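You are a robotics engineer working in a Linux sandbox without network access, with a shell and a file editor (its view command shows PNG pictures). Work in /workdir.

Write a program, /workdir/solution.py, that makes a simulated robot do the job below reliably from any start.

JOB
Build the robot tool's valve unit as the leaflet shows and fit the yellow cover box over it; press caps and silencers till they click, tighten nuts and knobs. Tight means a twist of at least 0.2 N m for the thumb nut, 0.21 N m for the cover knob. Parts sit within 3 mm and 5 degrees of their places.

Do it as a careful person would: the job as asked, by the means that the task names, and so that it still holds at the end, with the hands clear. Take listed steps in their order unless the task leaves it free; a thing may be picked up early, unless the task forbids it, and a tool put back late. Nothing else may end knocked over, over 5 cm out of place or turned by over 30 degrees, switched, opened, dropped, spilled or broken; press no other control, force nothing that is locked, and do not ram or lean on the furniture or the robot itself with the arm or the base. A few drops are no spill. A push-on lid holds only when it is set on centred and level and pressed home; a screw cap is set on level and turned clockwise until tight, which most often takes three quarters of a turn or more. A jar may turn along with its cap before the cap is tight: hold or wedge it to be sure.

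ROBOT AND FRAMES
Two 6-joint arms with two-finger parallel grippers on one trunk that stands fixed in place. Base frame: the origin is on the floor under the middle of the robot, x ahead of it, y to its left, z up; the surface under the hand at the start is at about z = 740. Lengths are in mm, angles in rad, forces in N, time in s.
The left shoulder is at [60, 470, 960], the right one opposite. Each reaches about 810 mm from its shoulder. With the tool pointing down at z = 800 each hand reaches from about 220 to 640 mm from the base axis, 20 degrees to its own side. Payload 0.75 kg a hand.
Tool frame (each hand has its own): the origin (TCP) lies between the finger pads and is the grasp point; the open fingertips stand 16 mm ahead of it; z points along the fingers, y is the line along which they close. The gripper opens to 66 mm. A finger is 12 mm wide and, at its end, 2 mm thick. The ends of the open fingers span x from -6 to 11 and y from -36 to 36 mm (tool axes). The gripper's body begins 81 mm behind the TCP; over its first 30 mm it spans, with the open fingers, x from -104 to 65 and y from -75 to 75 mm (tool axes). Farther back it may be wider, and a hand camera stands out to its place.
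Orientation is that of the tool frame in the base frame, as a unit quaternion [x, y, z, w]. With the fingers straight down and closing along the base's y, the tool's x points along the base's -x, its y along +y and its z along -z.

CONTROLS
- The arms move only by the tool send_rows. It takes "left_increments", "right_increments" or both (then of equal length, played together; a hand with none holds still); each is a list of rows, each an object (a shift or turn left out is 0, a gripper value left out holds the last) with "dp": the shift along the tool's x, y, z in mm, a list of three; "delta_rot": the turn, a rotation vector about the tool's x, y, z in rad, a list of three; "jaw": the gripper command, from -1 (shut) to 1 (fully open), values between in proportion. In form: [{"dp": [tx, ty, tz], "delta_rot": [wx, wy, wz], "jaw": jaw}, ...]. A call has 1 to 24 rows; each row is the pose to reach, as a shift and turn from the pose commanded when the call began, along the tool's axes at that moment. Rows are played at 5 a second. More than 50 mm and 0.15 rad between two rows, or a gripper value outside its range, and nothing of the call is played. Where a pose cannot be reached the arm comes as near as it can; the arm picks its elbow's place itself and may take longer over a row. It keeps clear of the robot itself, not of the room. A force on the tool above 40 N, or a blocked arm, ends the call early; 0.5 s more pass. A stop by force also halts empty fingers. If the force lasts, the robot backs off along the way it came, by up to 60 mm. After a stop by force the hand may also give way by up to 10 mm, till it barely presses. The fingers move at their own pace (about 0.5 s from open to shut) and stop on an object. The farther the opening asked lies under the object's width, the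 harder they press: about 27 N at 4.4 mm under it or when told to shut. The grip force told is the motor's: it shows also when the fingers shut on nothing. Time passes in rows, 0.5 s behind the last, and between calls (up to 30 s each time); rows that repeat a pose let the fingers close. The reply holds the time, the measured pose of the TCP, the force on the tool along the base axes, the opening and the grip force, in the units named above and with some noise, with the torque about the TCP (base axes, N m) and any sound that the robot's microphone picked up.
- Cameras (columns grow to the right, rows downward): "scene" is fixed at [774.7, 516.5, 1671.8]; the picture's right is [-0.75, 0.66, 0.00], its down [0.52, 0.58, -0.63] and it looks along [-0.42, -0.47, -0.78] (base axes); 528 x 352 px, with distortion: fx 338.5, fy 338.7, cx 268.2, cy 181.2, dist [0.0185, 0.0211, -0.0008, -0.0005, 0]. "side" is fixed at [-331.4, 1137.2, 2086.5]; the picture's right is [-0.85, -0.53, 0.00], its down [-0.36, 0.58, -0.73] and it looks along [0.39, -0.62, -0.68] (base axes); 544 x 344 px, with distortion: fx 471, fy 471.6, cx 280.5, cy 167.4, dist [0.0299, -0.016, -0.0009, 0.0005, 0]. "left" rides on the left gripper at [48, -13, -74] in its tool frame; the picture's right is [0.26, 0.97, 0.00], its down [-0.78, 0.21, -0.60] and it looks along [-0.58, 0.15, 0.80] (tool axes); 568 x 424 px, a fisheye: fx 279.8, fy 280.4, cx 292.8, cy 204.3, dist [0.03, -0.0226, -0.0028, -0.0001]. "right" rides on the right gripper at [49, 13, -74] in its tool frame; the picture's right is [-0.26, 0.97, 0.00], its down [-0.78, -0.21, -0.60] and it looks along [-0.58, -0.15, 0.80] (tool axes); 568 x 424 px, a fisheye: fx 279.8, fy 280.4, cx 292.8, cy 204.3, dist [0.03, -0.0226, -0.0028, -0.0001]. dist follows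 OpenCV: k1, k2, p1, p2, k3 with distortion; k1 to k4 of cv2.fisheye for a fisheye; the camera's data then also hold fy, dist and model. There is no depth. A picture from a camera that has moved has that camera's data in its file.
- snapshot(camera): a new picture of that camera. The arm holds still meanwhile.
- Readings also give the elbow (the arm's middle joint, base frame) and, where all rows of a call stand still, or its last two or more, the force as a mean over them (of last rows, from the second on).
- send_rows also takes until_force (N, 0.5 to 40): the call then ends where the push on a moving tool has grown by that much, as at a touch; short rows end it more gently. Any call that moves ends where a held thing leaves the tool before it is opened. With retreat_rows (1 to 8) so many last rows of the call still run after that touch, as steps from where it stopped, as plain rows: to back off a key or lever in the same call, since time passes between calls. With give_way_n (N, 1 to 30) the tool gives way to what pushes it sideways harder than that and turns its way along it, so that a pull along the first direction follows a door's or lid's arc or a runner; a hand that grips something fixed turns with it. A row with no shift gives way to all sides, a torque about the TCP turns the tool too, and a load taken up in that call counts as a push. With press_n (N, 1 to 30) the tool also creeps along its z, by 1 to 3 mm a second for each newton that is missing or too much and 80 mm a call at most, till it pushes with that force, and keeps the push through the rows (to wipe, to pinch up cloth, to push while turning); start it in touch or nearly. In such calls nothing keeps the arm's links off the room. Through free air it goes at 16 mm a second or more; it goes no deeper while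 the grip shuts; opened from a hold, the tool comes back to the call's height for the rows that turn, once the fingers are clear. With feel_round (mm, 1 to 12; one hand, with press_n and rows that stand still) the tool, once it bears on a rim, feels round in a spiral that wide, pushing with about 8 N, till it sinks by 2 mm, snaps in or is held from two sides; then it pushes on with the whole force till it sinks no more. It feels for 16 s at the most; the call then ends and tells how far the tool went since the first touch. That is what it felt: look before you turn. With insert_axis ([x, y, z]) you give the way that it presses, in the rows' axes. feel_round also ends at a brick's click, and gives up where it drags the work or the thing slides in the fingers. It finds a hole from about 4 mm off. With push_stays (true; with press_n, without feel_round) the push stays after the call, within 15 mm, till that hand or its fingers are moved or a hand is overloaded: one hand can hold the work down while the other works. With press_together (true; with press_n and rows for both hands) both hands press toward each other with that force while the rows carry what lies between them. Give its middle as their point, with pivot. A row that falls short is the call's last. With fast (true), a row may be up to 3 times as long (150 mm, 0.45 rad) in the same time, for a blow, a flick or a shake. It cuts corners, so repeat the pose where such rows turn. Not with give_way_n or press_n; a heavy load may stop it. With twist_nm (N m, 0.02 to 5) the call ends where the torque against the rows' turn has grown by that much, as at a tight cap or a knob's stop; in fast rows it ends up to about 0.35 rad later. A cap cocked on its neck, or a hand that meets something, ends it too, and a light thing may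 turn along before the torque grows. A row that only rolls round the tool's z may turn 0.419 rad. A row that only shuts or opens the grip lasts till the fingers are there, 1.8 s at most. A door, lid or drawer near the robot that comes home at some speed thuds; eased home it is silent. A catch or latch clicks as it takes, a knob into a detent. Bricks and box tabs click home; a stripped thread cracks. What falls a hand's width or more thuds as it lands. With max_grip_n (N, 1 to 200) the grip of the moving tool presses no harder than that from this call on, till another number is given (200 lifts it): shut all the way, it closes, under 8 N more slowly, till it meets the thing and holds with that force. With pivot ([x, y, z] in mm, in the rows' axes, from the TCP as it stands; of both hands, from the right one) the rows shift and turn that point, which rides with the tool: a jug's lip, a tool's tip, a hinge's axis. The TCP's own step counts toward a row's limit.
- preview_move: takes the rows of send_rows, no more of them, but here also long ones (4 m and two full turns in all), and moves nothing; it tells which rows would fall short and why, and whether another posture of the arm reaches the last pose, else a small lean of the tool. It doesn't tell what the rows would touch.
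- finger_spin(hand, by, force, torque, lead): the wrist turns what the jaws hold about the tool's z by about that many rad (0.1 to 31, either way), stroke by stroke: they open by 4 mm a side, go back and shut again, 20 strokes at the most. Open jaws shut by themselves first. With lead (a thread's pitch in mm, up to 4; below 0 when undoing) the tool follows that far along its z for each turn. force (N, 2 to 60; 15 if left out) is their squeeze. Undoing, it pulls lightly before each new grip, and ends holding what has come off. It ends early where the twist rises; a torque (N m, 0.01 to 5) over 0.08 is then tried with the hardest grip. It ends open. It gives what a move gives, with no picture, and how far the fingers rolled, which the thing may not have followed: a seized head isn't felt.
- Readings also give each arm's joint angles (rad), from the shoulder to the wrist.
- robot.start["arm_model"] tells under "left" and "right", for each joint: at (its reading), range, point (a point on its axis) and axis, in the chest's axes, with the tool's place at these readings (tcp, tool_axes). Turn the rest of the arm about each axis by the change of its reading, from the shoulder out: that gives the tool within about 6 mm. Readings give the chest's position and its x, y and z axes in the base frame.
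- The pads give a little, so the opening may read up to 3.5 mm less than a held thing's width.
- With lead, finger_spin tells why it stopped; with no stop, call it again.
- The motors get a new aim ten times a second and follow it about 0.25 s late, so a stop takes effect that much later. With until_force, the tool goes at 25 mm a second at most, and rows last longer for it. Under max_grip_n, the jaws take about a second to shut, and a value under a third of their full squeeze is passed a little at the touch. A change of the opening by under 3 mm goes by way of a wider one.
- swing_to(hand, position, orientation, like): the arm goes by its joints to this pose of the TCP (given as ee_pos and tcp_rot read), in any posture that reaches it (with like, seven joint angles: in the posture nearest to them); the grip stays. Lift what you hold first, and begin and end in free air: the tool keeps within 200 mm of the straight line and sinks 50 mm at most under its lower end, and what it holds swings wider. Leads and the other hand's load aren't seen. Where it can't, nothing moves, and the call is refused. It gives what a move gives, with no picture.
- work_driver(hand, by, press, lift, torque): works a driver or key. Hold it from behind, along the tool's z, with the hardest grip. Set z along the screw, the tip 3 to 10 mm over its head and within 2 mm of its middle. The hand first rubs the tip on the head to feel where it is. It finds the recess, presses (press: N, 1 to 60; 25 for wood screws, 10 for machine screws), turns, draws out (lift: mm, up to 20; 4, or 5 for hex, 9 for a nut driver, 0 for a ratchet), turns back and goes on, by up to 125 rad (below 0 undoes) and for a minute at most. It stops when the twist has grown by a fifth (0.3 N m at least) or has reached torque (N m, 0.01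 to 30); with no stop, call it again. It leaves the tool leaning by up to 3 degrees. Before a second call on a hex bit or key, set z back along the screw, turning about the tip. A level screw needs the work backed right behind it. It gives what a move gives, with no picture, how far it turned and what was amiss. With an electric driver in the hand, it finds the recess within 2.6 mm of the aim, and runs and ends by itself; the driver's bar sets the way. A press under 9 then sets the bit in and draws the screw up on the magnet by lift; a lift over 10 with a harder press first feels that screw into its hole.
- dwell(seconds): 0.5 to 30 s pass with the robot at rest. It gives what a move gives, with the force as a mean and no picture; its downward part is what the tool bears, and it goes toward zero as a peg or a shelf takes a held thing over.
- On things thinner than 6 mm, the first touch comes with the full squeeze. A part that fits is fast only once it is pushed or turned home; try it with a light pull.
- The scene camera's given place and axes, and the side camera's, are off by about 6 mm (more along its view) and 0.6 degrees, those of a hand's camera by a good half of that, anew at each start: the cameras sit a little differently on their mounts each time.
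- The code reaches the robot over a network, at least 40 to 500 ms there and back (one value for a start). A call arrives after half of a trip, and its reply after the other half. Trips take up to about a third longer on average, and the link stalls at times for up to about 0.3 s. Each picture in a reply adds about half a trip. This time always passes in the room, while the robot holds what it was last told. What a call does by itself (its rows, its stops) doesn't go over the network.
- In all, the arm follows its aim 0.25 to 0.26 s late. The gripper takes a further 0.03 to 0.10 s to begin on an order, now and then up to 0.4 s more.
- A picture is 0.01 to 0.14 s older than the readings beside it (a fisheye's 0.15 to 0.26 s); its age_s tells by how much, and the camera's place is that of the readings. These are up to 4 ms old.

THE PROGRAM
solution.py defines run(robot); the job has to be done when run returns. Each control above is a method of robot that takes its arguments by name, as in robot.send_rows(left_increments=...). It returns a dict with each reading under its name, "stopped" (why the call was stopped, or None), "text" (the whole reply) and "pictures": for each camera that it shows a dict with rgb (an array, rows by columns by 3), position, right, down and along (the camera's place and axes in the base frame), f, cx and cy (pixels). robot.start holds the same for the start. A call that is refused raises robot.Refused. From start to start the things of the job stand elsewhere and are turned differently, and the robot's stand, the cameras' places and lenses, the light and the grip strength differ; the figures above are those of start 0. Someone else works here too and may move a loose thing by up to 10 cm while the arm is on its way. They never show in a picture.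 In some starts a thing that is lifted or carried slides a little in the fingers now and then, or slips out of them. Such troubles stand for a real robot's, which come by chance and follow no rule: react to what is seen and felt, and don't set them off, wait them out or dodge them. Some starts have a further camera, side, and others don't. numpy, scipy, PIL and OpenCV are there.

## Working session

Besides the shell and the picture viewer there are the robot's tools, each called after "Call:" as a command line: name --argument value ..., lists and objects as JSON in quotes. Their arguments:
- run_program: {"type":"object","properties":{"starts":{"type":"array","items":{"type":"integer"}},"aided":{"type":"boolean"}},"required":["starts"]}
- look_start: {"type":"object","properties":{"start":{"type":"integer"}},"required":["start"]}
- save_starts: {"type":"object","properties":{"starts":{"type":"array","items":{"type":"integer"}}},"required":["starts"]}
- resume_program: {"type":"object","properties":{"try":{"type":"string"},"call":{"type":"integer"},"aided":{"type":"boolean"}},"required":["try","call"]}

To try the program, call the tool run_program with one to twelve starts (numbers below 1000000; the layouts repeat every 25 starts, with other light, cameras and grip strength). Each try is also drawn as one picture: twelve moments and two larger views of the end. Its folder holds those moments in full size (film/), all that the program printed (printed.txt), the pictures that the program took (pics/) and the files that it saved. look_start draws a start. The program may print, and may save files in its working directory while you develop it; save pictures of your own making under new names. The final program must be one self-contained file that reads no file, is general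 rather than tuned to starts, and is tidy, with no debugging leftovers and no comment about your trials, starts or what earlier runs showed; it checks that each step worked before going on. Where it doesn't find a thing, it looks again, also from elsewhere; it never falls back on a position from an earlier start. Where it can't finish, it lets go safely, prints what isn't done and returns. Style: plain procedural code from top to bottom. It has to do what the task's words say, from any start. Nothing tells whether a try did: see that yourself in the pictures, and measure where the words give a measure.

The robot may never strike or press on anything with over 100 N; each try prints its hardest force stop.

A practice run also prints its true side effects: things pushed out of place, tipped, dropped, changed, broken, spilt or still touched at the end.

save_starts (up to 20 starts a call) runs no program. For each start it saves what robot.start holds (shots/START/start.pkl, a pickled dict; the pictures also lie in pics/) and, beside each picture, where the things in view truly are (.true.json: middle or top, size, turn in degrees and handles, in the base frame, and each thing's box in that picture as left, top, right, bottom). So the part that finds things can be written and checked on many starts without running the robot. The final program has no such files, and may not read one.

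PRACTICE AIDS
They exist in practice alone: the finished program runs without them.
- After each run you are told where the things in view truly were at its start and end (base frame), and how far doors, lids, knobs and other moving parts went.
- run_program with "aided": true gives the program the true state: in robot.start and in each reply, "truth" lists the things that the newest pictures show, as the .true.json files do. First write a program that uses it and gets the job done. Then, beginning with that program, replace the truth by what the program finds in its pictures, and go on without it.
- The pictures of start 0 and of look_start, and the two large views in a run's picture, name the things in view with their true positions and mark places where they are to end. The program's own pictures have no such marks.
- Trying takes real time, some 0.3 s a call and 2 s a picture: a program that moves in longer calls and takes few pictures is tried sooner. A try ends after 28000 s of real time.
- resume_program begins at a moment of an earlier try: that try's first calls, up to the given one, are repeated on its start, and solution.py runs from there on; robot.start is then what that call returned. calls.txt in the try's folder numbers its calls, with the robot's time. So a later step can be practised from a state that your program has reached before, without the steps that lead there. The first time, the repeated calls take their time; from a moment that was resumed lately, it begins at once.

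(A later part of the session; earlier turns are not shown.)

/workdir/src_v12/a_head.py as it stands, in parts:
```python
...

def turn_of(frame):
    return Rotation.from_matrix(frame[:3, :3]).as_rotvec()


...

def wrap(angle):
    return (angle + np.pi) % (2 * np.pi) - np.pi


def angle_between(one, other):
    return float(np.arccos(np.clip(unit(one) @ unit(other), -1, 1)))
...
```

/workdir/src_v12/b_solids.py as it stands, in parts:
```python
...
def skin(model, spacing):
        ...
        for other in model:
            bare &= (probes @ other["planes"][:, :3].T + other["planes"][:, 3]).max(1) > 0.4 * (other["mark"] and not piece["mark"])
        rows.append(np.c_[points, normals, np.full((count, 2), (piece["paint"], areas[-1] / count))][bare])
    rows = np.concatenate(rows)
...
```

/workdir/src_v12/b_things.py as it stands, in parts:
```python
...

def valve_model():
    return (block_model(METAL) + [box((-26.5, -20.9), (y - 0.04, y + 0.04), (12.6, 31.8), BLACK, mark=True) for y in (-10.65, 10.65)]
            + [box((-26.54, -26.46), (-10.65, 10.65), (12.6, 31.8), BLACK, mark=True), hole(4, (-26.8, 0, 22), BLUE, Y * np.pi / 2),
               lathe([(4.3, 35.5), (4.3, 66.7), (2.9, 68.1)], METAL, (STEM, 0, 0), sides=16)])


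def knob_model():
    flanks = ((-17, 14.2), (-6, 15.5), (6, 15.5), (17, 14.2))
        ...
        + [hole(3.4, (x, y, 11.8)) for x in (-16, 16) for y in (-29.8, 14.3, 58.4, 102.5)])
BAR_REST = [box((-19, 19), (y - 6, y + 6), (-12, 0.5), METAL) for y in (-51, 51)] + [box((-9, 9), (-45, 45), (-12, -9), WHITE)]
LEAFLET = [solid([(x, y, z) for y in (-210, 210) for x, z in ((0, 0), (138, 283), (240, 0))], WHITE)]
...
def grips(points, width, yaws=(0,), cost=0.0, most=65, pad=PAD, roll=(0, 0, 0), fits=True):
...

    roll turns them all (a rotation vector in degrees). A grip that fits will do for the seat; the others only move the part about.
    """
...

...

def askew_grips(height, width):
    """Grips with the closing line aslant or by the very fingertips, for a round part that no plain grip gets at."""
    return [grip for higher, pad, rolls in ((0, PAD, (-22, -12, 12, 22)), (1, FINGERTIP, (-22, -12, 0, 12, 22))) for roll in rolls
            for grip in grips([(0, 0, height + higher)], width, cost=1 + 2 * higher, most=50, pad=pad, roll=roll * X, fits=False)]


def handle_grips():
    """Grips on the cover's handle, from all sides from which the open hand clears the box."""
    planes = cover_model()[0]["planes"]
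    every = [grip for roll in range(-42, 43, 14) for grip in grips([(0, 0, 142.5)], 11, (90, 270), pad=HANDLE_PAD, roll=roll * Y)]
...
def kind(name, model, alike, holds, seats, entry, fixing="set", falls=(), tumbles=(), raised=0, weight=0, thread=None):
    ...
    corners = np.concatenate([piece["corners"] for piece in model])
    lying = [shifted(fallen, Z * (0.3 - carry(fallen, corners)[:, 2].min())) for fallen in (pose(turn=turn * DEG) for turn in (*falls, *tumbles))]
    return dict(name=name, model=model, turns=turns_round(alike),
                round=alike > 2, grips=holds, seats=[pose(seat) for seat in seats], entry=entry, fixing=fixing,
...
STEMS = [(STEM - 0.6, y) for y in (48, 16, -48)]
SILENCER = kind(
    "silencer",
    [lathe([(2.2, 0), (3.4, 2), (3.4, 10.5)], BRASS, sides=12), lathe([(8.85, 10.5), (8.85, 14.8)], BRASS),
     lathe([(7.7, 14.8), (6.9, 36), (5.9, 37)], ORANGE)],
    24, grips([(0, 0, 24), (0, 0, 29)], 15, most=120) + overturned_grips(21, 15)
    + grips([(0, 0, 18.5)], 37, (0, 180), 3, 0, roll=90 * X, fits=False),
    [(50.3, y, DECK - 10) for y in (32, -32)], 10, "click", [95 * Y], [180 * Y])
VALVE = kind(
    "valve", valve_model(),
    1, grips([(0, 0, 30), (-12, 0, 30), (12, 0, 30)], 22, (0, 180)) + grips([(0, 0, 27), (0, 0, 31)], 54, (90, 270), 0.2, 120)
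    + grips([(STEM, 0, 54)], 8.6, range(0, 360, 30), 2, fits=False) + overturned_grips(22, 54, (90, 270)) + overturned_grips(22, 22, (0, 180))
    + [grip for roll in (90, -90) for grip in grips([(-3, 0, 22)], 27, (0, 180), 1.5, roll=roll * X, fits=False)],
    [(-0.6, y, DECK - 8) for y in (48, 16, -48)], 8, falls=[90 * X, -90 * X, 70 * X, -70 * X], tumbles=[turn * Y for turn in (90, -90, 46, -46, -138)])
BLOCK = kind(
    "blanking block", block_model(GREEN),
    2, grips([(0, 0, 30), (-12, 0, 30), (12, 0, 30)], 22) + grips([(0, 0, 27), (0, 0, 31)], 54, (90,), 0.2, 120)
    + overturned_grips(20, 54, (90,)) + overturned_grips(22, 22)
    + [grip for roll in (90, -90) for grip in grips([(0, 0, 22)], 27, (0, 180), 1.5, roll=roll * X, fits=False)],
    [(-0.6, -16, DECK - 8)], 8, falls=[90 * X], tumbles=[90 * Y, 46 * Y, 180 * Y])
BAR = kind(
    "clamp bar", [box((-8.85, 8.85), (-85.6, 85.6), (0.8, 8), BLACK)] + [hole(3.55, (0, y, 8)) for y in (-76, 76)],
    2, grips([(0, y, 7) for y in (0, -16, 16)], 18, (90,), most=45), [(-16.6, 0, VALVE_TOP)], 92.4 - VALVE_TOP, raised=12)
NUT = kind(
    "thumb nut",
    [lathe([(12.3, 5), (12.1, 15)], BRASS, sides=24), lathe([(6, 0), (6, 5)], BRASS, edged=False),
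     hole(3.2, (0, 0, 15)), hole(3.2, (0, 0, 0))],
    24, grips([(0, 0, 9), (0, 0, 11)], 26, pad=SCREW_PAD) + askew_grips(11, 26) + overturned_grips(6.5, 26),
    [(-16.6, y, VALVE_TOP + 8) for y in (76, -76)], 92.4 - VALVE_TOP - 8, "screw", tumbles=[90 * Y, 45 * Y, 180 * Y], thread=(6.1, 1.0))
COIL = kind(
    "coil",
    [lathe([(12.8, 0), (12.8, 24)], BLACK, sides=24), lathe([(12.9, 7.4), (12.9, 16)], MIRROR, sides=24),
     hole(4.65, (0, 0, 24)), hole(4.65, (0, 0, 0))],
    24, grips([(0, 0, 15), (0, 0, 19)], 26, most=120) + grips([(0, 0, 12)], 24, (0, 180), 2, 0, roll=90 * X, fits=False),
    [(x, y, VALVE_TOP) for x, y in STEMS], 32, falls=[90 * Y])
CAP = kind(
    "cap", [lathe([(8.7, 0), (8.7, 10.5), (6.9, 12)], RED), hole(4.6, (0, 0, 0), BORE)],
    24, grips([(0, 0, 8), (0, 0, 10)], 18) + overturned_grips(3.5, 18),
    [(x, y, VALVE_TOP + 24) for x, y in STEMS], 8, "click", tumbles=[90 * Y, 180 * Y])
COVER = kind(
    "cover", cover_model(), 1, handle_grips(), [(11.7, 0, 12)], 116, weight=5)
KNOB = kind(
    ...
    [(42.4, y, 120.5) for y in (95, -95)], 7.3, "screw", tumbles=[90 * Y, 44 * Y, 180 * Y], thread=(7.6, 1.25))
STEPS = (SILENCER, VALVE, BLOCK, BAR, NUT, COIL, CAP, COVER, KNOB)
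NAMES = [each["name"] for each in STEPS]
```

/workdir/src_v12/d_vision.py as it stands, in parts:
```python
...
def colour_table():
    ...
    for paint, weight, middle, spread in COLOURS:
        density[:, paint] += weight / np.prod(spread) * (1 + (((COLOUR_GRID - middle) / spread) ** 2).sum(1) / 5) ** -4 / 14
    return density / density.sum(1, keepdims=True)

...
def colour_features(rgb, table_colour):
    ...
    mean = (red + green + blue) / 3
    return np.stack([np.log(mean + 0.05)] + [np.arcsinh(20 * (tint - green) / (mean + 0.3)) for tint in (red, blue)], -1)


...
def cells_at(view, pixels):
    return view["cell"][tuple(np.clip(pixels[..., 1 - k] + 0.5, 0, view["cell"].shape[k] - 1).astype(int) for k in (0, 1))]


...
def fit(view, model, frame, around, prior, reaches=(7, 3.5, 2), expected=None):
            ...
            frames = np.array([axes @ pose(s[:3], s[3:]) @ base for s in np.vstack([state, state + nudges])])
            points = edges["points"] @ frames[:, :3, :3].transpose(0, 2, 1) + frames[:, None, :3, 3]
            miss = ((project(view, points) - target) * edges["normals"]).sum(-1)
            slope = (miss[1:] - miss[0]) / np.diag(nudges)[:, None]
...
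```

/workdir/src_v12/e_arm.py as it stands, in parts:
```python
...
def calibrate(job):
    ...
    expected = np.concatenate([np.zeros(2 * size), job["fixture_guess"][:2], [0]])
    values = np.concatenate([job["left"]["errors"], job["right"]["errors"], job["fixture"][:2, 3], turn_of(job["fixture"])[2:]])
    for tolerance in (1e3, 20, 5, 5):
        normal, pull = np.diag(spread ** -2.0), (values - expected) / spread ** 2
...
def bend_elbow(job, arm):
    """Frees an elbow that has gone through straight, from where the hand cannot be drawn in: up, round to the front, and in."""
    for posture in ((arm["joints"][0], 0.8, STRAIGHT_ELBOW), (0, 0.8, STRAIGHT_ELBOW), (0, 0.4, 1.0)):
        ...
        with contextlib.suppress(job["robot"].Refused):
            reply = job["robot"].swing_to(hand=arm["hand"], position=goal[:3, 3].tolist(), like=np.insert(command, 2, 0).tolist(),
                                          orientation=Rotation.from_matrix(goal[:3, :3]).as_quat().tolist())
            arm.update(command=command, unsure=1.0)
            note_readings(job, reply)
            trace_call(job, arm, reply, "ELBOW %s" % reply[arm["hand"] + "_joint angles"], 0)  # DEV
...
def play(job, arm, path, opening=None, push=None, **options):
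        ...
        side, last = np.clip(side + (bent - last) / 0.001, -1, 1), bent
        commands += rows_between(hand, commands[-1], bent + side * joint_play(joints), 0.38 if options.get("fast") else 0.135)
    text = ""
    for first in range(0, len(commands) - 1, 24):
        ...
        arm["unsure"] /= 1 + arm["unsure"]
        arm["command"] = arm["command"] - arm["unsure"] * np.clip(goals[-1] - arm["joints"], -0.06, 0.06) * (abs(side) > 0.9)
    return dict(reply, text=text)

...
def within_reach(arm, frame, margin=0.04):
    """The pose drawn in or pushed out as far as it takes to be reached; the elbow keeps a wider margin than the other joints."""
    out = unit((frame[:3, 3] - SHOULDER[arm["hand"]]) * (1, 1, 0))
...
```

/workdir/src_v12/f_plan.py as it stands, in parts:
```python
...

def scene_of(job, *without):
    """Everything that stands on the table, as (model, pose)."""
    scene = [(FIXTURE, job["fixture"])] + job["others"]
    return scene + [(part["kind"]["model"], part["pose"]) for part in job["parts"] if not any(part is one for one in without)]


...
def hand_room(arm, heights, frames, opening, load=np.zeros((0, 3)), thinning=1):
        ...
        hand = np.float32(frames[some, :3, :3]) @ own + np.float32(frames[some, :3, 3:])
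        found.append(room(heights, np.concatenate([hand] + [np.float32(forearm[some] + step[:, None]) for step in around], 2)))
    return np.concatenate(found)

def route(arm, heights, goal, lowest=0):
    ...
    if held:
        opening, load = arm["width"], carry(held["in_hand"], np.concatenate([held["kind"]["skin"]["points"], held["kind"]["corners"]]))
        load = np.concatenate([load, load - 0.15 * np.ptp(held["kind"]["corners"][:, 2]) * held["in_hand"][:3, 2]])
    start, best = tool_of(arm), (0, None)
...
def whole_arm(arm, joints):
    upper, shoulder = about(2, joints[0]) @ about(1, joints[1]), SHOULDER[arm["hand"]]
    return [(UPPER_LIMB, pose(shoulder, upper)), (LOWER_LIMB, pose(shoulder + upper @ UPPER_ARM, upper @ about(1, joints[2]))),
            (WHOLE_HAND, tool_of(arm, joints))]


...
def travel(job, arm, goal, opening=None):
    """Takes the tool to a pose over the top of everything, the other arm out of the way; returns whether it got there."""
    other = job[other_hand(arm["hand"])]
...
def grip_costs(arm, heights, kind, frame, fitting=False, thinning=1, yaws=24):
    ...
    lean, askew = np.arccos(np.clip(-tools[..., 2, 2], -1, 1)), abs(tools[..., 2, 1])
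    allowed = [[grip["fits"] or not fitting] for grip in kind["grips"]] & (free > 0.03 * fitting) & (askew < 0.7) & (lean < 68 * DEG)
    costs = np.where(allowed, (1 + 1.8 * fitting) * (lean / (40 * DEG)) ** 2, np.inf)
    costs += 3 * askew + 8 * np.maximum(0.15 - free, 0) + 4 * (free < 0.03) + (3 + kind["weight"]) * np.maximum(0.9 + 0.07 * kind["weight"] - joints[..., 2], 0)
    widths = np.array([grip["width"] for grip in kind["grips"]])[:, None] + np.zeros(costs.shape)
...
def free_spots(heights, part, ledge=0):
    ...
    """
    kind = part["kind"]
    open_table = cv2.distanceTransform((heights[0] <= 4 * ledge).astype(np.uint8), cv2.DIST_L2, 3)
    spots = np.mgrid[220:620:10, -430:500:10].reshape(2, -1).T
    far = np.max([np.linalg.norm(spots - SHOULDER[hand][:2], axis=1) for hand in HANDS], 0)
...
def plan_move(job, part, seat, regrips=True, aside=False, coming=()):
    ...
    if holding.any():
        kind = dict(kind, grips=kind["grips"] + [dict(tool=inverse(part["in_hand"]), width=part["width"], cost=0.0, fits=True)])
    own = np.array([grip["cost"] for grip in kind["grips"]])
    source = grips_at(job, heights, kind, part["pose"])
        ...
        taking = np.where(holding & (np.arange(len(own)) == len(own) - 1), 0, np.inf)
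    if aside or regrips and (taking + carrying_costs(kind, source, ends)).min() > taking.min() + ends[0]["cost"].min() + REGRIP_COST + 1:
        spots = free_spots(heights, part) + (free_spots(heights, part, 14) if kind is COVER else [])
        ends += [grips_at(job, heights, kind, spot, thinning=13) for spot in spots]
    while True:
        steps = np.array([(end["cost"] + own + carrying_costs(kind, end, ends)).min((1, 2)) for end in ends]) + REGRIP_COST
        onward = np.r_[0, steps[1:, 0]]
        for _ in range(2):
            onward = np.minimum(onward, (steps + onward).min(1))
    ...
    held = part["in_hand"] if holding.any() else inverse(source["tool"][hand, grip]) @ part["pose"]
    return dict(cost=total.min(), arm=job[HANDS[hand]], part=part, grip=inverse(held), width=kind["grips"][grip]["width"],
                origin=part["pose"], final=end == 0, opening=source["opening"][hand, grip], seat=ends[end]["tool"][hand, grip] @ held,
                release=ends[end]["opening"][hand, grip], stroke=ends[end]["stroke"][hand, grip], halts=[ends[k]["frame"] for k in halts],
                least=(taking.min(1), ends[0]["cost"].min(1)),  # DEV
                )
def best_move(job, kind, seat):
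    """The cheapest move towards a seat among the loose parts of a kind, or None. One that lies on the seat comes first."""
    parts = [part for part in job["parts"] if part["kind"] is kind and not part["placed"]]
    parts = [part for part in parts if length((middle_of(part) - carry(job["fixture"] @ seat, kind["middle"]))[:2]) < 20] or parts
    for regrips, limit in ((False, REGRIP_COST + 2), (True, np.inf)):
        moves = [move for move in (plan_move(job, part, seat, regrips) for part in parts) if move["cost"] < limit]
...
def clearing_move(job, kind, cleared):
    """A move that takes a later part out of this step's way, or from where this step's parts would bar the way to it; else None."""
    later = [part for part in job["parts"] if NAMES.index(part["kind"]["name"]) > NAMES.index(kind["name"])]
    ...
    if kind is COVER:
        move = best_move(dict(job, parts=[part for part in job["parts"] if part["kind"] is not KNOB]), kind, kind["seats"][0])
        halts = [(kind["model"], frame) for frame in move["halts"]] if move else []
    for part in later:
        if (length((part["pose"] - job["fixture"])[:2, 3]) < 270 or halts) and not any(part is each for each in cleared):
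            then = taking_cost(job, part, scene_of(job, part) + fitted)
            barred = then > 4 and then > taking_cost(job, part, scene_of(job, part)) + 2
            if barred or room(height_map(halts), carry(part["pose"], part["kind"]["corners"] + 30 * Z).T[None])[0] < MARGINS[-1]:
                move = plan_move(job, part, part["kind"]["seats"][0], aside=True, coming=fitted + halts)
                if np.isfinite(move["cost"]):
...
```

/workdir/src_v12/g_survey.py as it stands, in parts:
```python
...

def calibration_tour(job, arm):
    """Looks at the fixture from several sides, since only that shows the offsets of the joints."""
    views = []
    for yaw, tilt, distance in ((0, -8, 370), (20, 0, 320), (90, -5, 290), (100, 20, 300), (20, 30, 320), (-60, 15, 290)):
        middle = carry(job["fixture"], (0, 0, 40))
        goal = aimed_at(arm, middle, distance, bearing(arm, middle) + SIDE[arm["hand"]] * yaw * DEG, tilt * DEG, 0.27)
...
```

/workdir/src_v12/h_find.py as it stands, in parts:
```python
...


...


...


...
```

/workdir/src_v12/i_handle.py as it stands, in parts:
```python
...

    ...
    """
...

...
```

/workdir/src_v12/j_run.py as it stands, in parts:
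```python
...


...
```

```bash
cd /workdir; cp solution.py tmp/final_before.py; cat > dev/wrap.py <<'E'
import tokenize,io,glob,ast,sys
LIM=120
def once(src):
    L=src.split('\n'); toks=[t for t in tokenize.generate_tokens(io.StringIO(src).readline) if t.type not in(tokenize.NL,tokenize.COMMENT)]
    stack=[]; cand={}
    for k,t in enumerate(toks):
        r,c=t.start; line=L[r-1] if r<=len(L) else ''
        if len(line)>LIM and not line.endswith('# DEV') and stack and toks[k-1].end[0]==r and t.string not in ')]}':
            p=toks[k-1]; binary=line[c-1]==' ' and line[t.end[1]:t.end[1]+1]==' '
            pr=0 if t.string=='for' else 0.5 if t.string=='if' else 1 if p.string==',' and not stack[-1][1] else 2 if t.string in('or','and','else') else 3 if t.string in('+','-','&','<','>') and binary else 4 if t.string in('*','@','/') and binary else None
            ind=stack[-1][0]
            if pr is not None and len(line[:c].rstrip())<=LIM and ind+len(line[c:])<=LIM:
                cand.setdefault(r,[]).append((len(stack)*10+pr+abs(c-ind-len(line[c:]))/200,c,ind,len(stack)))
        if t.string in('(','[','{') and t.type==tokenize.OP: stack.append([c+1 if line[c+1:].strip() else len(line)-len(line.lstrip())+4,False])
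        elif t.string in(')',']','}') and t.type==tokenize.OP: stack.pop()
        elif t.string=='for' and stack: stack[-1][1]=True
    for r in sorted(cand,reverse=True):
        _,c,ind,d=min(cand[r]); line=L[r-1]; L[r-1:r]=[line[:c].rstrip(),' '*ind+line[c:]]; print('\n'.join(L[r-1:r+1]))
    return '\n'.join(L)
for f in sorted(glob.glob('/workdir/src/[a-j]_*.py')):
    s=open(f).read(); print('#####',f); n=once(s); assert ast.dump(ast.parse(s))==ast.dump(ast.parse(n))
    if 'write' in sys.argv: open(f,'w').write(n)
E
python - <<'E'
exec(open('dev/ed.py').read())
sub('a_head.py','''def wrap(angle):
    return (angle + np.pi) % (2 * np.pi) - np.pi


''','')
sub('b_solids.py','''            bare &= (probes @ other["planes"][:, :3].T + other["planes"][:, 3]).max(1) > 0.4 * (other["mark"] and not piece["mark"])
''','''            outside = (probes @ other["planes"][:, :3].T + other["planes"][:, 3]).max(1)
            bare &= outside > 0.4 * (other["mark"] and not piece["mark"])
''')
func('b_things.py','valve_model','''
def valve_model():
    flanks = [box((-26.5, -20.9), (y - 0.04, y + 0.04), (12.6, 31.8), BLACK, mark=True) for y in (-10.65, 10.65)]
    end = box((-26.54, -26.46), (-10.65, 10.65), (12.6, 31.8), BLACK, mark=True)
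    stem = lathe([(4.3, 35.5), (4.3, 66.7), (2.9, 68.1)], METAL, (STEM, 0, 0), sides=16)
    return block_model(METAL) + flanks + [end, hole(4, (-26.8, 0, 22), BLUE, Y * np.pi / 2), stem]
''')
sub('b_things.py','''BAR_REST = [box((-19, 19), (y - 6, y + 6), (-12, 0.5), METAL) for y in (-51, 51)] + [box((-9, 9), (-45, 45), (-12, -9), WHITE)]''',
'''BAR_REST = ([box((-19, 19), (y - 6, y + 6), (-12, 0.5), METAL) for y in (-51, 51)]
            + [box((-9, 9), (-45, 45), (-12, -9), WHITE)])''')
sub('b_things.py','''    roll turns them all (a rotation vector in degrees). A grip that fits will do for the seat; the others only move the part about.''',
'''    roll: turns them all (a rotation vector in degrees).
    fits: whether they will do for the seat, or only move the part about.''')
func('b_things.py','askew_grips','''
def askew_grips(height, width):
    """Grips with the closing line aslant or by the very fingertips, for a round part that no plain grip gets at."""
    found = []
    for higher, cost, pad, rolls in ((0, 1, PAD, (-22, -12, 12, 22)), (1, 3, FINGERTIP, (-22, -12, 0, 12, 22))):
        for roll in rolls:
            found += grips([(0, 0, height + higher)], width, cost=cost, most=50, pad=pad, roll=roll * X, fits=False)
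    return found
''')
sub('b_things.py','''    lying = [shifted(fallen, Z * (0.3 - carry(fallen, corners)[:, 2].min())) for fallen in (pose(turn=turn * DEG) for turn in (*falls, *tumbles))]
''','''    fallen = [pose(turn=turn * DEG) for turn in (*falls, *tumbles)]
    lying = [shifted(each, Z * (0.3 - carry(each, corners)[:, 2].min())) for each in fallen]
''')
s=open('src/b_things.py').read()
a,b=s.index('SILENCER = kind('),s.index('STEPS = (')
s=s[:a]+'''SILENCER = kind(
    "silencer",
    [lathe([(2.2, 0), (3.4, 2), (3.4, 10.5)], BRASS, sides=12), lathe([(8.85, 10.5), (8.85, 14.8)], BRASS),
     lathe([(7.7, 14.8), (6.9, 36), (5.9, 37)], ORANGE)], alike=24,
    holds=(grips([(0, 0, 24), (0, 0, 29)], 15, most=120) + overturned_grips(21, 15)
           + grips([(0, 0, 18.5)], 37, (0, 180), 3, 0, roll=90 * X, fits=False)),
    seats=[(50.3, y, DECK - 10) for y in (32, -32)], entry=10, fixing="click", falls=[95 * Y], tumbles=[180 * Y])
VALVE = kind(
    "valve", valve_model(), alike=1,
    holds=(grips([(0, 0, 30), (-12, 0, 30), (12, 0, 30)], 22, (0, 180))
           + grips([(0, 0, 27), (0, 0, 31)], 54, (90, 270), 0.2, 120)
           + grips([(STEM, 0, 54)], 8.6, range(0, 360, 30), 2, fits=False)
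           + overturned_grips(22, 54, (90, 270)) + overturned_grips(22, 22, (0, 180)) + flank_grips((-3, 0, 22), 27)),
    seats=[(-0.6, y, DECK - 8) for y in (48, 16, -48)], entry=8,
    falls=[turn * X for turn in (90, -90, 70, -70)], tumbles=[turn * Y for turn in (90, -90, 46, -46, -138)])
BLOCK = kind(
    "blanking block", block_model(GREEN), alike=2,
    holds=(grips([(0, 0, 30), (-12, 0, 30), (12, 0, 30)], 22) + grips([(0, 0, 27), (0, 0, 31)], 54, (90,), 0.2, 120)
           + overturned_grips(20, 54, (90,)) + overturned_grips(22, 22) + flank_grips((0, 0, 22), 27)),
    seats=[(-0.6, -16, DECK - 8)], entry=8, falls=[90 * X], tumbles=[90 * Y, 46 * Y, 180 * Y])
BAR = kind(
    "clamp bar",
    [box((-8.85, 8.85), (-85.6, 85.6), (0.8, 8), BLACK)] + [hole(3.55, (0, y, 8)) for y in (-76, 76)], alike=2,
    holds=grips([(0, y, 7) for y in (0, -16, 16)], 18, (90,), most=45),
    seats=[(-16.6, 0, VALVE_TOP)], entry=92.4 - VALVE_TOP, raised=12)
NUT = kind(
    "thumb nut",
    [lathe([(12.3, 5), (12.1, 15)], BRASS, sides=24), lathe([(6, 0), (6, 5)], BRASS, edged=False),
     hole(3.2, (0, 0, 15)), hole(3.2, (0, 0, 0))], alike=24,
    holds=grips([(0, 0, 9), (0, 0, 11)], 26, pad=SCREW_PAD) + askew_grips(11, 26) + overturned_grips(6.5, 26),
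    seats=[(-16.6, y, VALVE_TOP + 8) for y in (76, -76)], entry=92.4 - VALVE_TOP - 8,
    fixing="screw", thread=(6.1, 1.0), tumbles=[90 * Y, 45 * Y, 180 * Y])
COIL = kind(
    "coil",
    [lathe([(12.8, 0), (12.8, 24)], BLACK, sides=24), lathe([(12.9, 7.4), (12.9, 16)], MIRROR, sides=24),
     hole(4.65, (0, 0, 24)), hole(4.65, (0, 0, 0))], alike=24,
    holds=(grips([(0, 0, 15), (0, 0, 19)], 26, most=120)
           + grips([(0, 0, 12)], 24, (0, 180), 2, 0, roll=90 * X, fits=False)),
    seats=[(x, y, VALVE_TOP) for x, y in STEMS], entry=32, falls=[90 * Y])
CAP = kind(
    "cap", [lathe([(8.7, 0), (8.7, 10.5), (6.9, 12)], RED), hole(4.6, (0, 0, 0), BORE)], alike=24,
    holds=grips([(0, 0, 8), (0, 0, 10)], 18) + overturned_grips(3.5, 18),
    seats=[(x, y, VALVE_TOP + 24) for x, y in STEMS], entry=8, fixing="click", tumbles=[90 * Y, 180 * Y])
COVER = kind("cover", cover_model(), alike=1, holds=handle_grips(), seats=[(11.7, 0, 12)], entry=116, weight=5)
KNOB = kind(
    "knob", knob_model(), alike=5,
    holds=grips([(0, 0, 10.5), (0, 0, 13)], 29, pad=SCREW_PAD) + askew_grips(14, 29) + overturned_grips(9, 29),
    seats=[(42.4, y, 120.5) for y in (95, -95)], entry=7.3,
    fixing="screw", thread=(7.6, 1.25), tumbles=[90 * Y, 44 * Y, 180 * Y])
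'''+s[b:]
s=s.replace('''def askew_grips(''','''def flank_grips(point, width):
    """Grips on its top and underside, which set a part up that lies on its flank."""
    return [grip for roll in (90, -90) for grip in grips([point], width, (0, 180), 1.5, roll=roll * X, fits=False)]


def askew_grips(''')
open('src/b_things.py','w').write(s)

sub('d_vision.py','''        density[:, paint] += weight / np.prod(spread) * (1 + (((COLOUR_GRID - middle) / spread) ** 2).sum(1) / 5) ** -4 / 14
''','''        off = (((COLOUR_GRID - middle) / spread) ** 2).sum(1)
        density[:, paint] += weight / np.prod(spread) * (1 + off / 5) ** -4 / 14
''')
sub('d_vision.py','''    return np.stack([np.log(mean + 0.05)] + [np.arcsinh(20 * (tint - green) / (mean + 0.3)) for tint in (red, blue)], -1)
''','''    tints = [np.arcsinh(20 * (tint - green) / (mean + 0.3)) for tint in (red, blue)]
    return np.stack([np.log(mean + 0.05)] + tints, -1)
''')
sub('d_vision.py','''    return view["cell"][tuple(np.clip(pixels[..., 1 - k] + 0.5, 0, view["cell"].shape[k] - 1).astype(int) for k in (0, 1))]
''','''    rows, columns = (np.clip(pixels[..., 1 - k] + 0.5, 0, view["cell"].shape[k] - 1).astype(int) for k in (0, 1))
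    return view["cell"][rows, columns]
''')
sub('e_arm.py','''    values = np.concatenate([job["left"]["errors"], job["right"]["errors"], job["fixture"][:2, 3], turn_of(job["fixture"])[2:]])
''','''    values = np.r_[job["left"]["errors"], job["right"]["errors"], job["fixture"][:2, 3], turn_of(job["fixture"])[2]]
''')
sub('e_arm.py','''"""Frees an elbow that has gone through straight, from where the hand cannot be drawn in: up, round to the front, and in."""''',
'''"""Frees an elbow that has gone through straight, where rows cannot draw the hand in: up, to the front, and in."""''')
sub('e_arm.py','''            reply = job["robot"].swing_to(hand=arm["hand"], position=goal[:3, 3].tolist(), like=np.insert(command, 2, 0).tolist(),
                                          orientation=Rotation.from_matrix(goal[:3, :3]).as_quat().tolist())
''','''            reply = job["robot"].swing_to(hand=arm["hand"], position=goal[:3, 3].tolist(),
                                          orientation=Rotation.from_matrix(goal[:3, :3]).as_quat().tolist(),
                                          like=np.insert(command, 2, 0).tolist())
''')
sub('e_arm.py','''        commands += rows_between(hand, commands[-1], bent + side * joint_play(joints), 0.38 if options.get("fast") else 0.135)
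''','''        aim = bent + side * joint_play(joints)
        commands += rows_between(hand, commands[-1], aim, 0.38 if options.get("fast") else 0.135)
''')
sub('e_arm.py','''        arm["command"] = arm["command"] - arm["unsure"] * np.clip(goals[-1] - arm["joints"], -0.06, 0.06) * (abs(side) > 0.9)
''','''        drift = np.clip(goals[-1] - arm["joints"], -0.06, 0.06) * (abs(side) > 0.9)
        arm["command"] = arm["command"] - arm["unsure"] * drift
''')
sub('e_arm.py','''"""The pose drawn in or pushed out as far as it takes to be reached; the elbow keeps a wider margin than the other joints."""''',
'''"""The pose drawn in or pushed out as far as it takes to be reached; the elbow keeps the widest margin."""''')

sub('f_plan.py','''    return scene + [(part["kind"]["model"], part["pose"]) for part in job["parts"] if not any(part is one for one in without)]
''','''    return scene + [(part["kind"]["model"], part["pose"]) for part in job["parts"] if not among(part, without)]
''')
sub('f_plan.py','''def scene_of(''','''def among(part, parts):
    return any(part is each for each in parts)


def scene_of(''')
sub('i_handle.py','''    if not any(each is part for each in job["parts"]):''','''    if not among(part, job["parts"]):''')
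sub('f_plan.py','''        found.append(room(heights, np.concatenate([hand] + [np.float32(forearm[some] + step[:, None]) for step in around], 2)))
''','''        limb = [np.float32(forearm[some] + step[:, None]) for step in around]
        found.append(room(heights, np.concatenate([hand] + limb, 2)))
''')
sub('f_plan.py','''        opening, load = arm["width"], carry(held["in_hand"], np.concatenate([held["kind"]["skin"]["points"], held["kind"]["corners"]]))
''','''        opening = arm["width"]
        load = carry(held["in_hand"], np.concatenate([held["kind"]["skin"]["points"], held["kind"]["corners"]]))
''')
sub('f_plan.py','''    return [(UPPER_LIMB, pose(shoulder, upper)), (LOWER_LIMB, pose(shoulder + upper @ UPPER_ARM, upper @ about(1, joints[2]))),
            (WHOLE_HAND, tool_of(arm, joints))]
''','''    elbow = pose(shoulder + upper @ UPPER_ARM, upper @ about(1, joints[2]))
    return [(UPPER_LIMB, pose(shoulder, upper)), (LOWER_LIMB, elbow), (WHOLE_HAND, tool_of(arm, joints))]
''')
sub('f_plan.py','''"""Takes the tool to a pose over the top of everything, the other arm out of the way; returns whether it got there."""''',
'''"""Takes the tool to a pose over the top of everything, the other arm parked; returns whether it got there."""''')
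sub('f_plan.py','''    allowed = [[grip["fits"] or not fitting] for grip in kind["grips"]] & (free > 0.03 * fitting) & (askew < 0.7) & (lean < 68 * DEG)
''','''    suited = np.array([[grip["fits"] or not fitting] for grip in kind["grips"]])
    allowed = suited & (free > 0.03 * fitting) & (askew < 0.7) & (lean < 68 * DEG)
    stretch = np.maximum(0.9 + 0.07 * kind["weight"] - joints[..., 2], 0)
''')
sub('f_plan.py','''(3 + kind["weight"]) * np.maximum(0.9 + 0.07 * kind["weight"] - joints[..., 2], 0)''','''(3 + kind["weight"]) * stretch''')
sub('f_plan.py','''        kind = dict(kind, grips=kind["grips"] + [dict(tool=inverse(part["in_hand"]), width=part["width"], cost=0.0, fits=True)])
''','''        present = dict(tool=inverse(part["in_hand"]), width=part["width"], cost=0.0, fits=True)
        kind = dict(kind, grips=kind["grips"] + [present])
''')
sub('f_plan.py','''    if aside or regrips and (taking + carrying_costs(kind, source, ends)).min() > taking.min() + ends[0]["cost"].min() + REGRIP_COST + 1:
''','''    direct = (taking + carrying_costs(kind, source, ends)).min()
    if aside or regrips and direct > taking.min() + ends[0]["cost"].min() + REGRIP_COST + 1:
''')
sub('f_plan.py','''        steps = np.array([(end["cost"] + own + carrying_costs(kind, end, ends)).min((1, 2)) for end in ends]) + REGRIP_COST
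''','''        steps = np.array([(end["cost"] + own + carrying_costs(kind, end, ends)).min((1, 2)) for end in ends])
        steps += REGRIP_COST
''')
sub('f_plan.py','''    return dict(cost=total.min(), arm=job[HANDS[hand]], part=part, grip=inverse(held), width=kind["grips"][grip]["width"],
                origin=part["pose"], final=end == 0, opening=source["opening"][hand, grip], seat=ends[end]["tool"][hand, grip] @ held,
                release=ends[end]["opening"][hand, grip], stroke=ends[end]["stroke"][hand, grip], halts=[ends[k]["frame"] for k in halts],
''','''    return dict(cost=total.min(), arm=job[HANDS[hand]], part=part, origin=part["pose"], final=end == 0,
                grip=inverse(held), width=kind["grips"][grip]["width"], opening=source["opening"][hand, grip],
                seat=ends[end]["tool"][hand, grip] @ held, release=ends[end]["opening"][hand, grip],
                stroke=ends[end]["stroke"][hand, grip], halts=[ends[k]["frame"] for k in halts],
''')
sub('f_plan.py','''    """The cheapest move towards a seat among the loose parts of a kind, or None. One that lies on the seat comes first."""
    parts = [part for part in job["parts"] if part["kind"] is kind and not part["placed"]]
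    parts = [part for part in parts if length((middle_of(part) - carry(job["fixture"] @ seat, kind["middle"]))[:2]) < 20] or parts
''','''    """The cheapest move towards a seat among the loose parts of a kind, or None. One that lies there comes first."""
    place = carry(job["fixture"] @ seat, kind["middle"])
    parts = [part for part in job["parts"] if part["kind"] is kind and not part["placed"]]
    parts = [part for part in parts if length((middle_of(part) - place)[:2]) < 20] or parts
''')
sub('f_plan.py','''    kind = part["kind"]
    return (grips_at(job, height_map(scene), kind, part["pose"])["cost"] + [grip["cost"] for grip in kind["grips"]]).min()
''','''    own = [grip["cost"] for grip in part["kind"]["grips"]]
    return (grips_at(job, height_map(scene), part["kind"], part["pose"])["cost"] + own).min()
''')
sub('f_plan.py','''"""A move that takes a later part out of this step's way, or from where this step's parts would bar the way to it; else None."""''',
'''"""A move that takes a later part out of this step's way, or from where this step would shut it in; else None."""''')
sub('f_plan.py','''        move = best_move(dict(job, parts=[part for part in job["parts"] if part["kind"] is not KNOB]), kind, kind["seats"][0])
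''','''        staying = [part for part in job["parts"] if not among(part, later)]
        move = best_move(dict(job, parts=staying), kind, kind["seats"][0])
''')
sub('f_plan.py','''and not any(part is each for each in cleared):''','''and not among(part, cleared):''')
sub('f_plan.py','''            if barred or room(height_map(halts), carry(part["pose"], part["kind"]["corners"] + 30 * Z).T[None])[0] < MARGINS[-1]:
''','''            above = carry(part["pose"], part["kind"]["corners"] + 30 * Z)
            if barred or room(height_map(halts), above.T[None])[0] < MARGINS[-1]:
''')
sub('g_survey.py','''    for yaw, tilt, distance in ((0, -8, 370), (20, 0, 320), (90, -5, 290), (100, 20, 300), (20, 30, 320), (-60, 15, 290)):
''','''    for yaw, tilt, distance in CALIBRATION:
''')
sub('g_survey.py','''def calibration_tour(''','''CALIBRATION = ((0, -8, 370), (20, 0, 320), (90, -5, 290), (100, 20, 300), (20, 30, 320), (-60, 15, 290))


def calibration_tour(''')

sub('h_find.py','''"""For points in the room: their colour cells, the odds of what was expected there, and how many pixels a square mm takes."""''',
'''"""For points in the room: their colour cells, the odds of what was expected there, and the pixels a square mm."""''')
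sub('h_find.py','''    return cells, ODDS[cells, view["paint"][coarse]], (square < (view["depth"][coarse] + 3) ** 2) * view["focal"][0] ** 2 / square
''','''    shown = square < (view["depth"][coarse] + 3) ** 2
    return cells, ODDS[cells, view["paint"][coarse]], shown * view["focal"][0] ** 2 / square
''')
sub('h_find.py','''sample(view, surface["points"][front] @ frames[:, :3, :3].transpose(0, 2, 1) + frames[:, None, :3, 3])''','''sample(view, carry_all(frames, surface["points"][front]))''')
sub('h_find.py','''    points = surface["points"] @ frames[:, :3, :3].transpose(0, 2, 1) + frames[:, None, :3, 3]
    return frames - np.multiply.outer((points[..., 2] - ground_under(ground, points)).min(1), np.outer((0, 0, 1, 0), (0, 0, 0, 1)))
''','''    points, lowered = carry_all(frames, surface["points"]), frames.copy()
    lowered[:, 2, 3] -= (points[..., 2] - ground_under(ground, points)).min(1)
    return lowered
''')
sub('d_vision.py','''            points = edges["points"] @ frames[:, :3, :3].transpose(0, 2, 1) + frames[:, None, :3, 3]
            miss = ((project(view, points) - target)''','''            miss = ((project(view, carry_all(frames, edges["points"])) - target)''')
sub('a_head.py','''def turn_of(''','''def carry_all(frames, points):
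    return points @ frames[:, :3, :3].transpose(0, 2, 1) + frames[:, None, :3, 3]


def turn_of(''')
sub('h_find.py','''    """Shifts a pose and turns it about some axes, by ever finer steps, to where the evidence is best. On a ground it tends to lie low."""
''','''    """Shifts a pose and turns it about some axes, by ever finer steps, to where the evidence is best.

    On a ground it tends to lie low.
    """
''')
sub('h_find.py','''"""The poses on the table, or on a ground above it, at which all pictures show a kind's paints instead of what was expected."""''',
'''"""The poses on the table, or on a ground, at which all pictures show a kind's paints, not what was expected."""''')
sub('h_find.py','''    points = np.dstack([grid, middle[2] + (np.full(grid.shape[:2], TABLE_Z) if ground is None else ground_under(ground, grid))])
''','''    floor = np.full(grid.shape[:2], TABLE_Z) if ground is None else ground_under(ground, grid)
    points = np.dstack([grid, middle[2] + floor])
''')
sub('h_find.py','''"""A part with its pose made finer by the edges that several views show, the share of them that were found, and each view's fit."""''',
'''"""A part with its pose made finer by its edges in several views, the share of them found, and each view's fit."""''')
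sub('h_find.py','''    fits = [fit(view, part["kind"]["model"], frame, [own_fingers(job, view)] + scene_of(job), prior, (7, 3.5, 2)) for view in views]
''','''    fits = [fit(view, part["kind"]["model"], frame, [own_fingers(job, view)] + scene_of(job), prior) for view in views]
''')
sub('h_find.py','''            weights, pull = weights + weight, pull + weight @ gaps(inverse(prior["frame"]) @ found["pose"] @ inverse(frame) @ prior["frame"])
''','''            weights += weight
            pull += weight @ gaps(inverse(prior["frame"]) @ found["pose"] @ inverse(frame) @ prior["frame"])
''')
sub('h_find.py','''    return dict(part, pose=shifted(turned(frame, change[3:], prior["frame"][:3, 3]), change[:3]), fits=fits,
                share=np.average([found["share"] for found in fits], weights=[found["edge_count"] + 0.1 for found in fits]))
''','''    finer = shifted(turned(frame, change[3:], prior["frame"][:3, 3]), change[:3])
    share = np.average([found["share"] for found in fits], weights=[found["edge_count"] + 0.1 for found in fits])
    return dict(part, pose=finer, fits=fits, share=share)
''')
sub('h_find.py','''"""How a roughly found part lies, from close views: flat on one of its sides, leaning on something, or on the seat it was meant for."""''',
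'''"""How a roughly found part lies, from close views: flat on a side, leaning on something, or on its seat."""''')
sub('h_find.py','''    fits = [fit(view, ROBOT_BASE[:1], np.eye(4), [own_fingers(job, view)], leeway(np.eye(4), (8, 0.01, 0.01), 1e-4), (14, 7, 3, 2))
            for view in views if view["pose"][0, 3] < 290]
    job["others"] = [(ROBOT_BASE, pose(X * np.median([each["pose"][0, 3] for each in fits if each["share"] > 0.6 and each["count"] > 30] or [0])))]
''','''    prior = leeway(np.eye(4), (8, 0.01, 0.01), 1e-4)
    fits = [fit(view, ROBOT_BASE[:1], np.eye(4), [own_fingers(job, view)], prior, (14, 7, 3, 2))
            for view in views if view["pose"][0, 3] < 290]
    shifts = [each["pose"][0, 3] for each in fits if each["share"] > 0.6 and each["count"] > 30]
    job["others"] = [(ROBOT_BASE, pose(X * np.median(shifts or [0])))]
''')
sub('h_find.py','''        found = climb(views, upward(skin(model, spacing), np.eye(4)), job["fixture"] @ pose(offset), (24, 12, 6, 3, 1.5))
''','''        top = upward(skin(model, spacing), np.eye(4))
        found = climb(views, top, job["fixture"] @ pose(offset), (24, 12, 6, 3, 1.5))
''')

sub('i_handle.py','''    found = max((fit_part(job, view, part, prior, reach, start) for start in starts for reach in (6, 24)), key=lambda each: each["share"])
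''','''    fits = [fit_part(job, view, part, prior, reach, start) for start in starts for reach in (6, 24)]
    found = max(fits, key=lambda each: each["share"])
''')
sub('i_handle.py','''    if found["share"] > 0.45 and length(sure[:3]) < 2.5 and length(sure[3:5] if part["kind"]["round"] else sure[3:]) < 4 * DEG:
''','''    askew = length(sure[3:5] if part["kind"]["round"] else sure[3:])
    if found["share"] > 0.45 and length(sure[:3]) < 2.5 and askew < 4 * DEG:
''')
sub('i_handle.py','''    A part that does not show where it was is struck from the job, unless a search has just confirmed it there: glare can hide it.
''','''    A part that does not show where it was is struck from the job, unless a search has just
    confirmed it there: glare can hide it.
''')
sub('i_handle.py','''    path = [shifted(turned(centre, Z * 0.4 * DEG * radius * np.sin(1.5 * k), seat[:3, 3]), radius * np.array([np.cos(0.6 * k), np.sin(0.6 * k), 0]))
            for k, radius in enumerate(np.linspace(*radii, 21))]
''','''    path = []
    for k, radius in enumerate(np.linspace(*radii, 21)):
        wiggled = turned(centre, Z * 0.4 * DEG * radius * np.sin(1.5 * k), seat[:3, 3])
        path.append(shifted(wiggled, radius * (X * np.cos(0.6 * k) + Y * np.sin(0.6 * k))))
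''')
sub('i_handle.py','''"""Lowers the held part from right above its seat all the way; returns whether it got there, or clicked if it should."""''',
'''"""Lowers the held part from right above its seat; returns whether it got there, or clicked if it should."""''')
sub('i_handle.py','''    if not np.isfinite(move["cost"]) or not travel(job, arm, shifted(goal, Z * (kind["approach"] if move["final"] else 26))):
''','''    above = shifted(goal, Z * (kind["approach"] if move["final"] else 26))
    if not np.isfinite(move["cost"]) or not travel(job, arm, above):
''')
sub('i_handle.py','''"""Takes whatever the fingers still hold, however it hangs, back to where it came from, and lowers it till it touches."""''',
'''"""Takes whatever the fingers still hold back to where it came from, and lowers it till it touches."""''')
sub('i_handle.py','''        play(job, arm, straight(tool_of(arm), shifted(tool_of(arm), Z * (taken - tool_of(arm))[2, 3]), 5), until_force=12)
''','''        below = shifted(tool_of(arm), Z * (taken - tool_of(arm))[2, 3])
        play(job, arm, straight(tool_of(arm), below, 5), until_force=12)
''')
sub('i_handle.py','''"""Takes a part and sets it down; where it does not go in, it is set aside, and where it is lost, it is looked for."""''',
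'''"""Takes a part and sets it down. One that does not go in is set aside, one that is lost is looked for."""''')
sub('i_handle.py','''"""Brings a part of a kind to a seat, by way of the table where it needs a new grip; returns whether it is fitted."""''',
'''"""Brings a part to a seat, by way of the table where it needs a new grip; returns whether it is fitted."""''')
sub('j_run.py','''    return kind["fixing"] != "screw" or all(part["tight"] or tighten(job, part) or tighten(job, part) for part in fitted(job, kind))
''','''    screws = fitted(job, kind) if kind["fixing"] == "screw" else []
    return all(part["tight"] or any(tighten(job, part) for _ in range(2)) for part in screws)
''')
sub('j_run.py','''    job = dict(robot=robot, fixture_guess=guess, fixture=fixture, parts=[], clicked=False, others=[(ROBOT_BASE, np.eye(4)), (UNEXPLORED, fixture)],
               **{hand: new_arm(robot.start, hand) for hand in HANDS})
''','''    job = dict(robot=robot, fixture_guess=guess, fixture=fixture, parts=[], clicked=False,
               others=[(ROBOT_BASE, np.eye(4)), (UNEXPLORED, fixture)],
               left=new_arm(robot.start, "left"), right=new_arm(robot.start, "right"))
''')
s=open('src/j_run.py').read()
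a=s.index('    left = list(STEPS)')
s=s[:a]+'''    to_do = list(STEPS)
    try:
        if explore(job):
            while to_do and do_step(job, to_do[0]):
                to_do.pop(0)
        for hand in HANDS:
            travel(job, job[hand], PARKED[hand], OPEN)
    except robot.Refused as refusal:
        print("The robot refused a move:", refusal)
    if to_do:
        print("Not done:", ", ".join(kind["name"] for kind in to_do))
    else:
        print("The valve unit is built and covered.")
'''
open('src/j_run.py','w').write(s)
E
python dev/wrap.py
```

```text
##### /workdir/src/a_head.py
##### /workdir/src/b_solids.py
##### /workdir/src/b_things.py
    return [grip for grip in every
            if (carry(grip["tool"], hand_points(27)) @ planes[:, :3].T + planes[:, 3]).max(1).min() > 4]
    every = [grip for roll in range(-42, 43, 14)
             for grip in grips([(0, 0, 142.5)], 11, (90, 270), pad=HANDLE_PAD, roll=roll * Y)]
        model += [hole(5.2, (30.3, side * 95, 108.4)),
                  lathe([(5.45, 108.4), (5.45, 134.5)], BLACK, (0, side * 50, 0), sides=10)]
    return [solid(rim, BLACK), lathe([(7, 0), (7, 7)], BLACK, edged=False),
            hole(4.2, (0, 0, 18.4)), hole(4.2, (0, 0, 0))]
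##### /workdir/src/c_colours.py
##### /workdir/src/d_vision.py
        result = dict(pose=frame, share=float(found @ worth / worth.sum()),
                      count=int(found.sum()), edge_count=len(found),
    profile = sum(cv2.remap(rgb, (line + k * beside).astype(np.float32), None, cv2.INTER_LINEAR)
                  for k in (-1, 0, 1)) / 3
##### /workdir/src/e_arm.py
    view.update(joints=arm["joints"], hand=arm["hand"], width=arm["width"],
                other_joints=job[other_hand(arm["hand"])]["joints"])
    return [shifted(turned(start, share * turn, start[:3, 3]), share * shift)
            for share in np.arange(1, count + 1) / count]
    rows = [dict(dp=step[:3, 3].tolist(), delta_rot=turn_of(step).tolist(), jaw=2 * arm["opening"] / OPEN - 1)
            for step in steps]
        joints, seen, weight = (np.array([sight[key] for sight in arm["sights"]])
                                for key in ("joints", "seen", "weight"))
ERROR_SPREAD = np.array([1.0 * DEG] * 3 + [2.5 * DEG] * 3 + [2.0, 2.0, 3.0]
                        + [0.35 * DEG] * 3 + [4.5, 2.5, 1.2] + [0.3 * DEG] * 2)
##### /workdir/src/f_plan.py
        high = [within_reach(arm, shifted(end, Z * (level - end[2, 3]))) if level > end[2, 3] + 8 else end
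                for end in (start, goal)]
    row, column = (np.clip(points[:, k] - float(MAP_LOW[k] - 0.5), 0, MAP_SHAPE[k] - 1).astype(np.int32)
                   for k in (0, 1))
##### /workdir/src/g_survey.py
##### /workdir/src/h_find.py
    finds = [polished(job, views, dict(kind=kind, pose=frame, uneven=uneven, placed=False))
             for frame, uneven in guesses]
    return [find for rank, find in enumerate(finds)
            if all(length(middle_of(find) - middle_of(each)) > 30 for each in finds[:rank])]
    merits = np.array([cv2.filter2D(total / (area + 0.3), -1, each / each.sum(), borderType=cv2.BORDER_CONSTANT)
                       for each in prints])
            frames = np.array([shifted(turned(frame, move[3:], carry(frame, centre)), move[:3])
                               for move in moves * step])
    moves = np.array([(x, y, 0, 0, 0, 0) for x in (0, -1, 1) for y in (0, -1, 1)]
                     + [(0, 0, 0, *(sign * axis / reach)) for axis in axes for sign in (1, -1)])
##### /workdir/src/i_handle.py
                      for yaw in (0, 15, -15, 30, -30, 50, -50)
                      for tilt in (45, 35, 55) for distance in (340, 380, 300, 430)])
##### /workdir/src/j_run.py
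```

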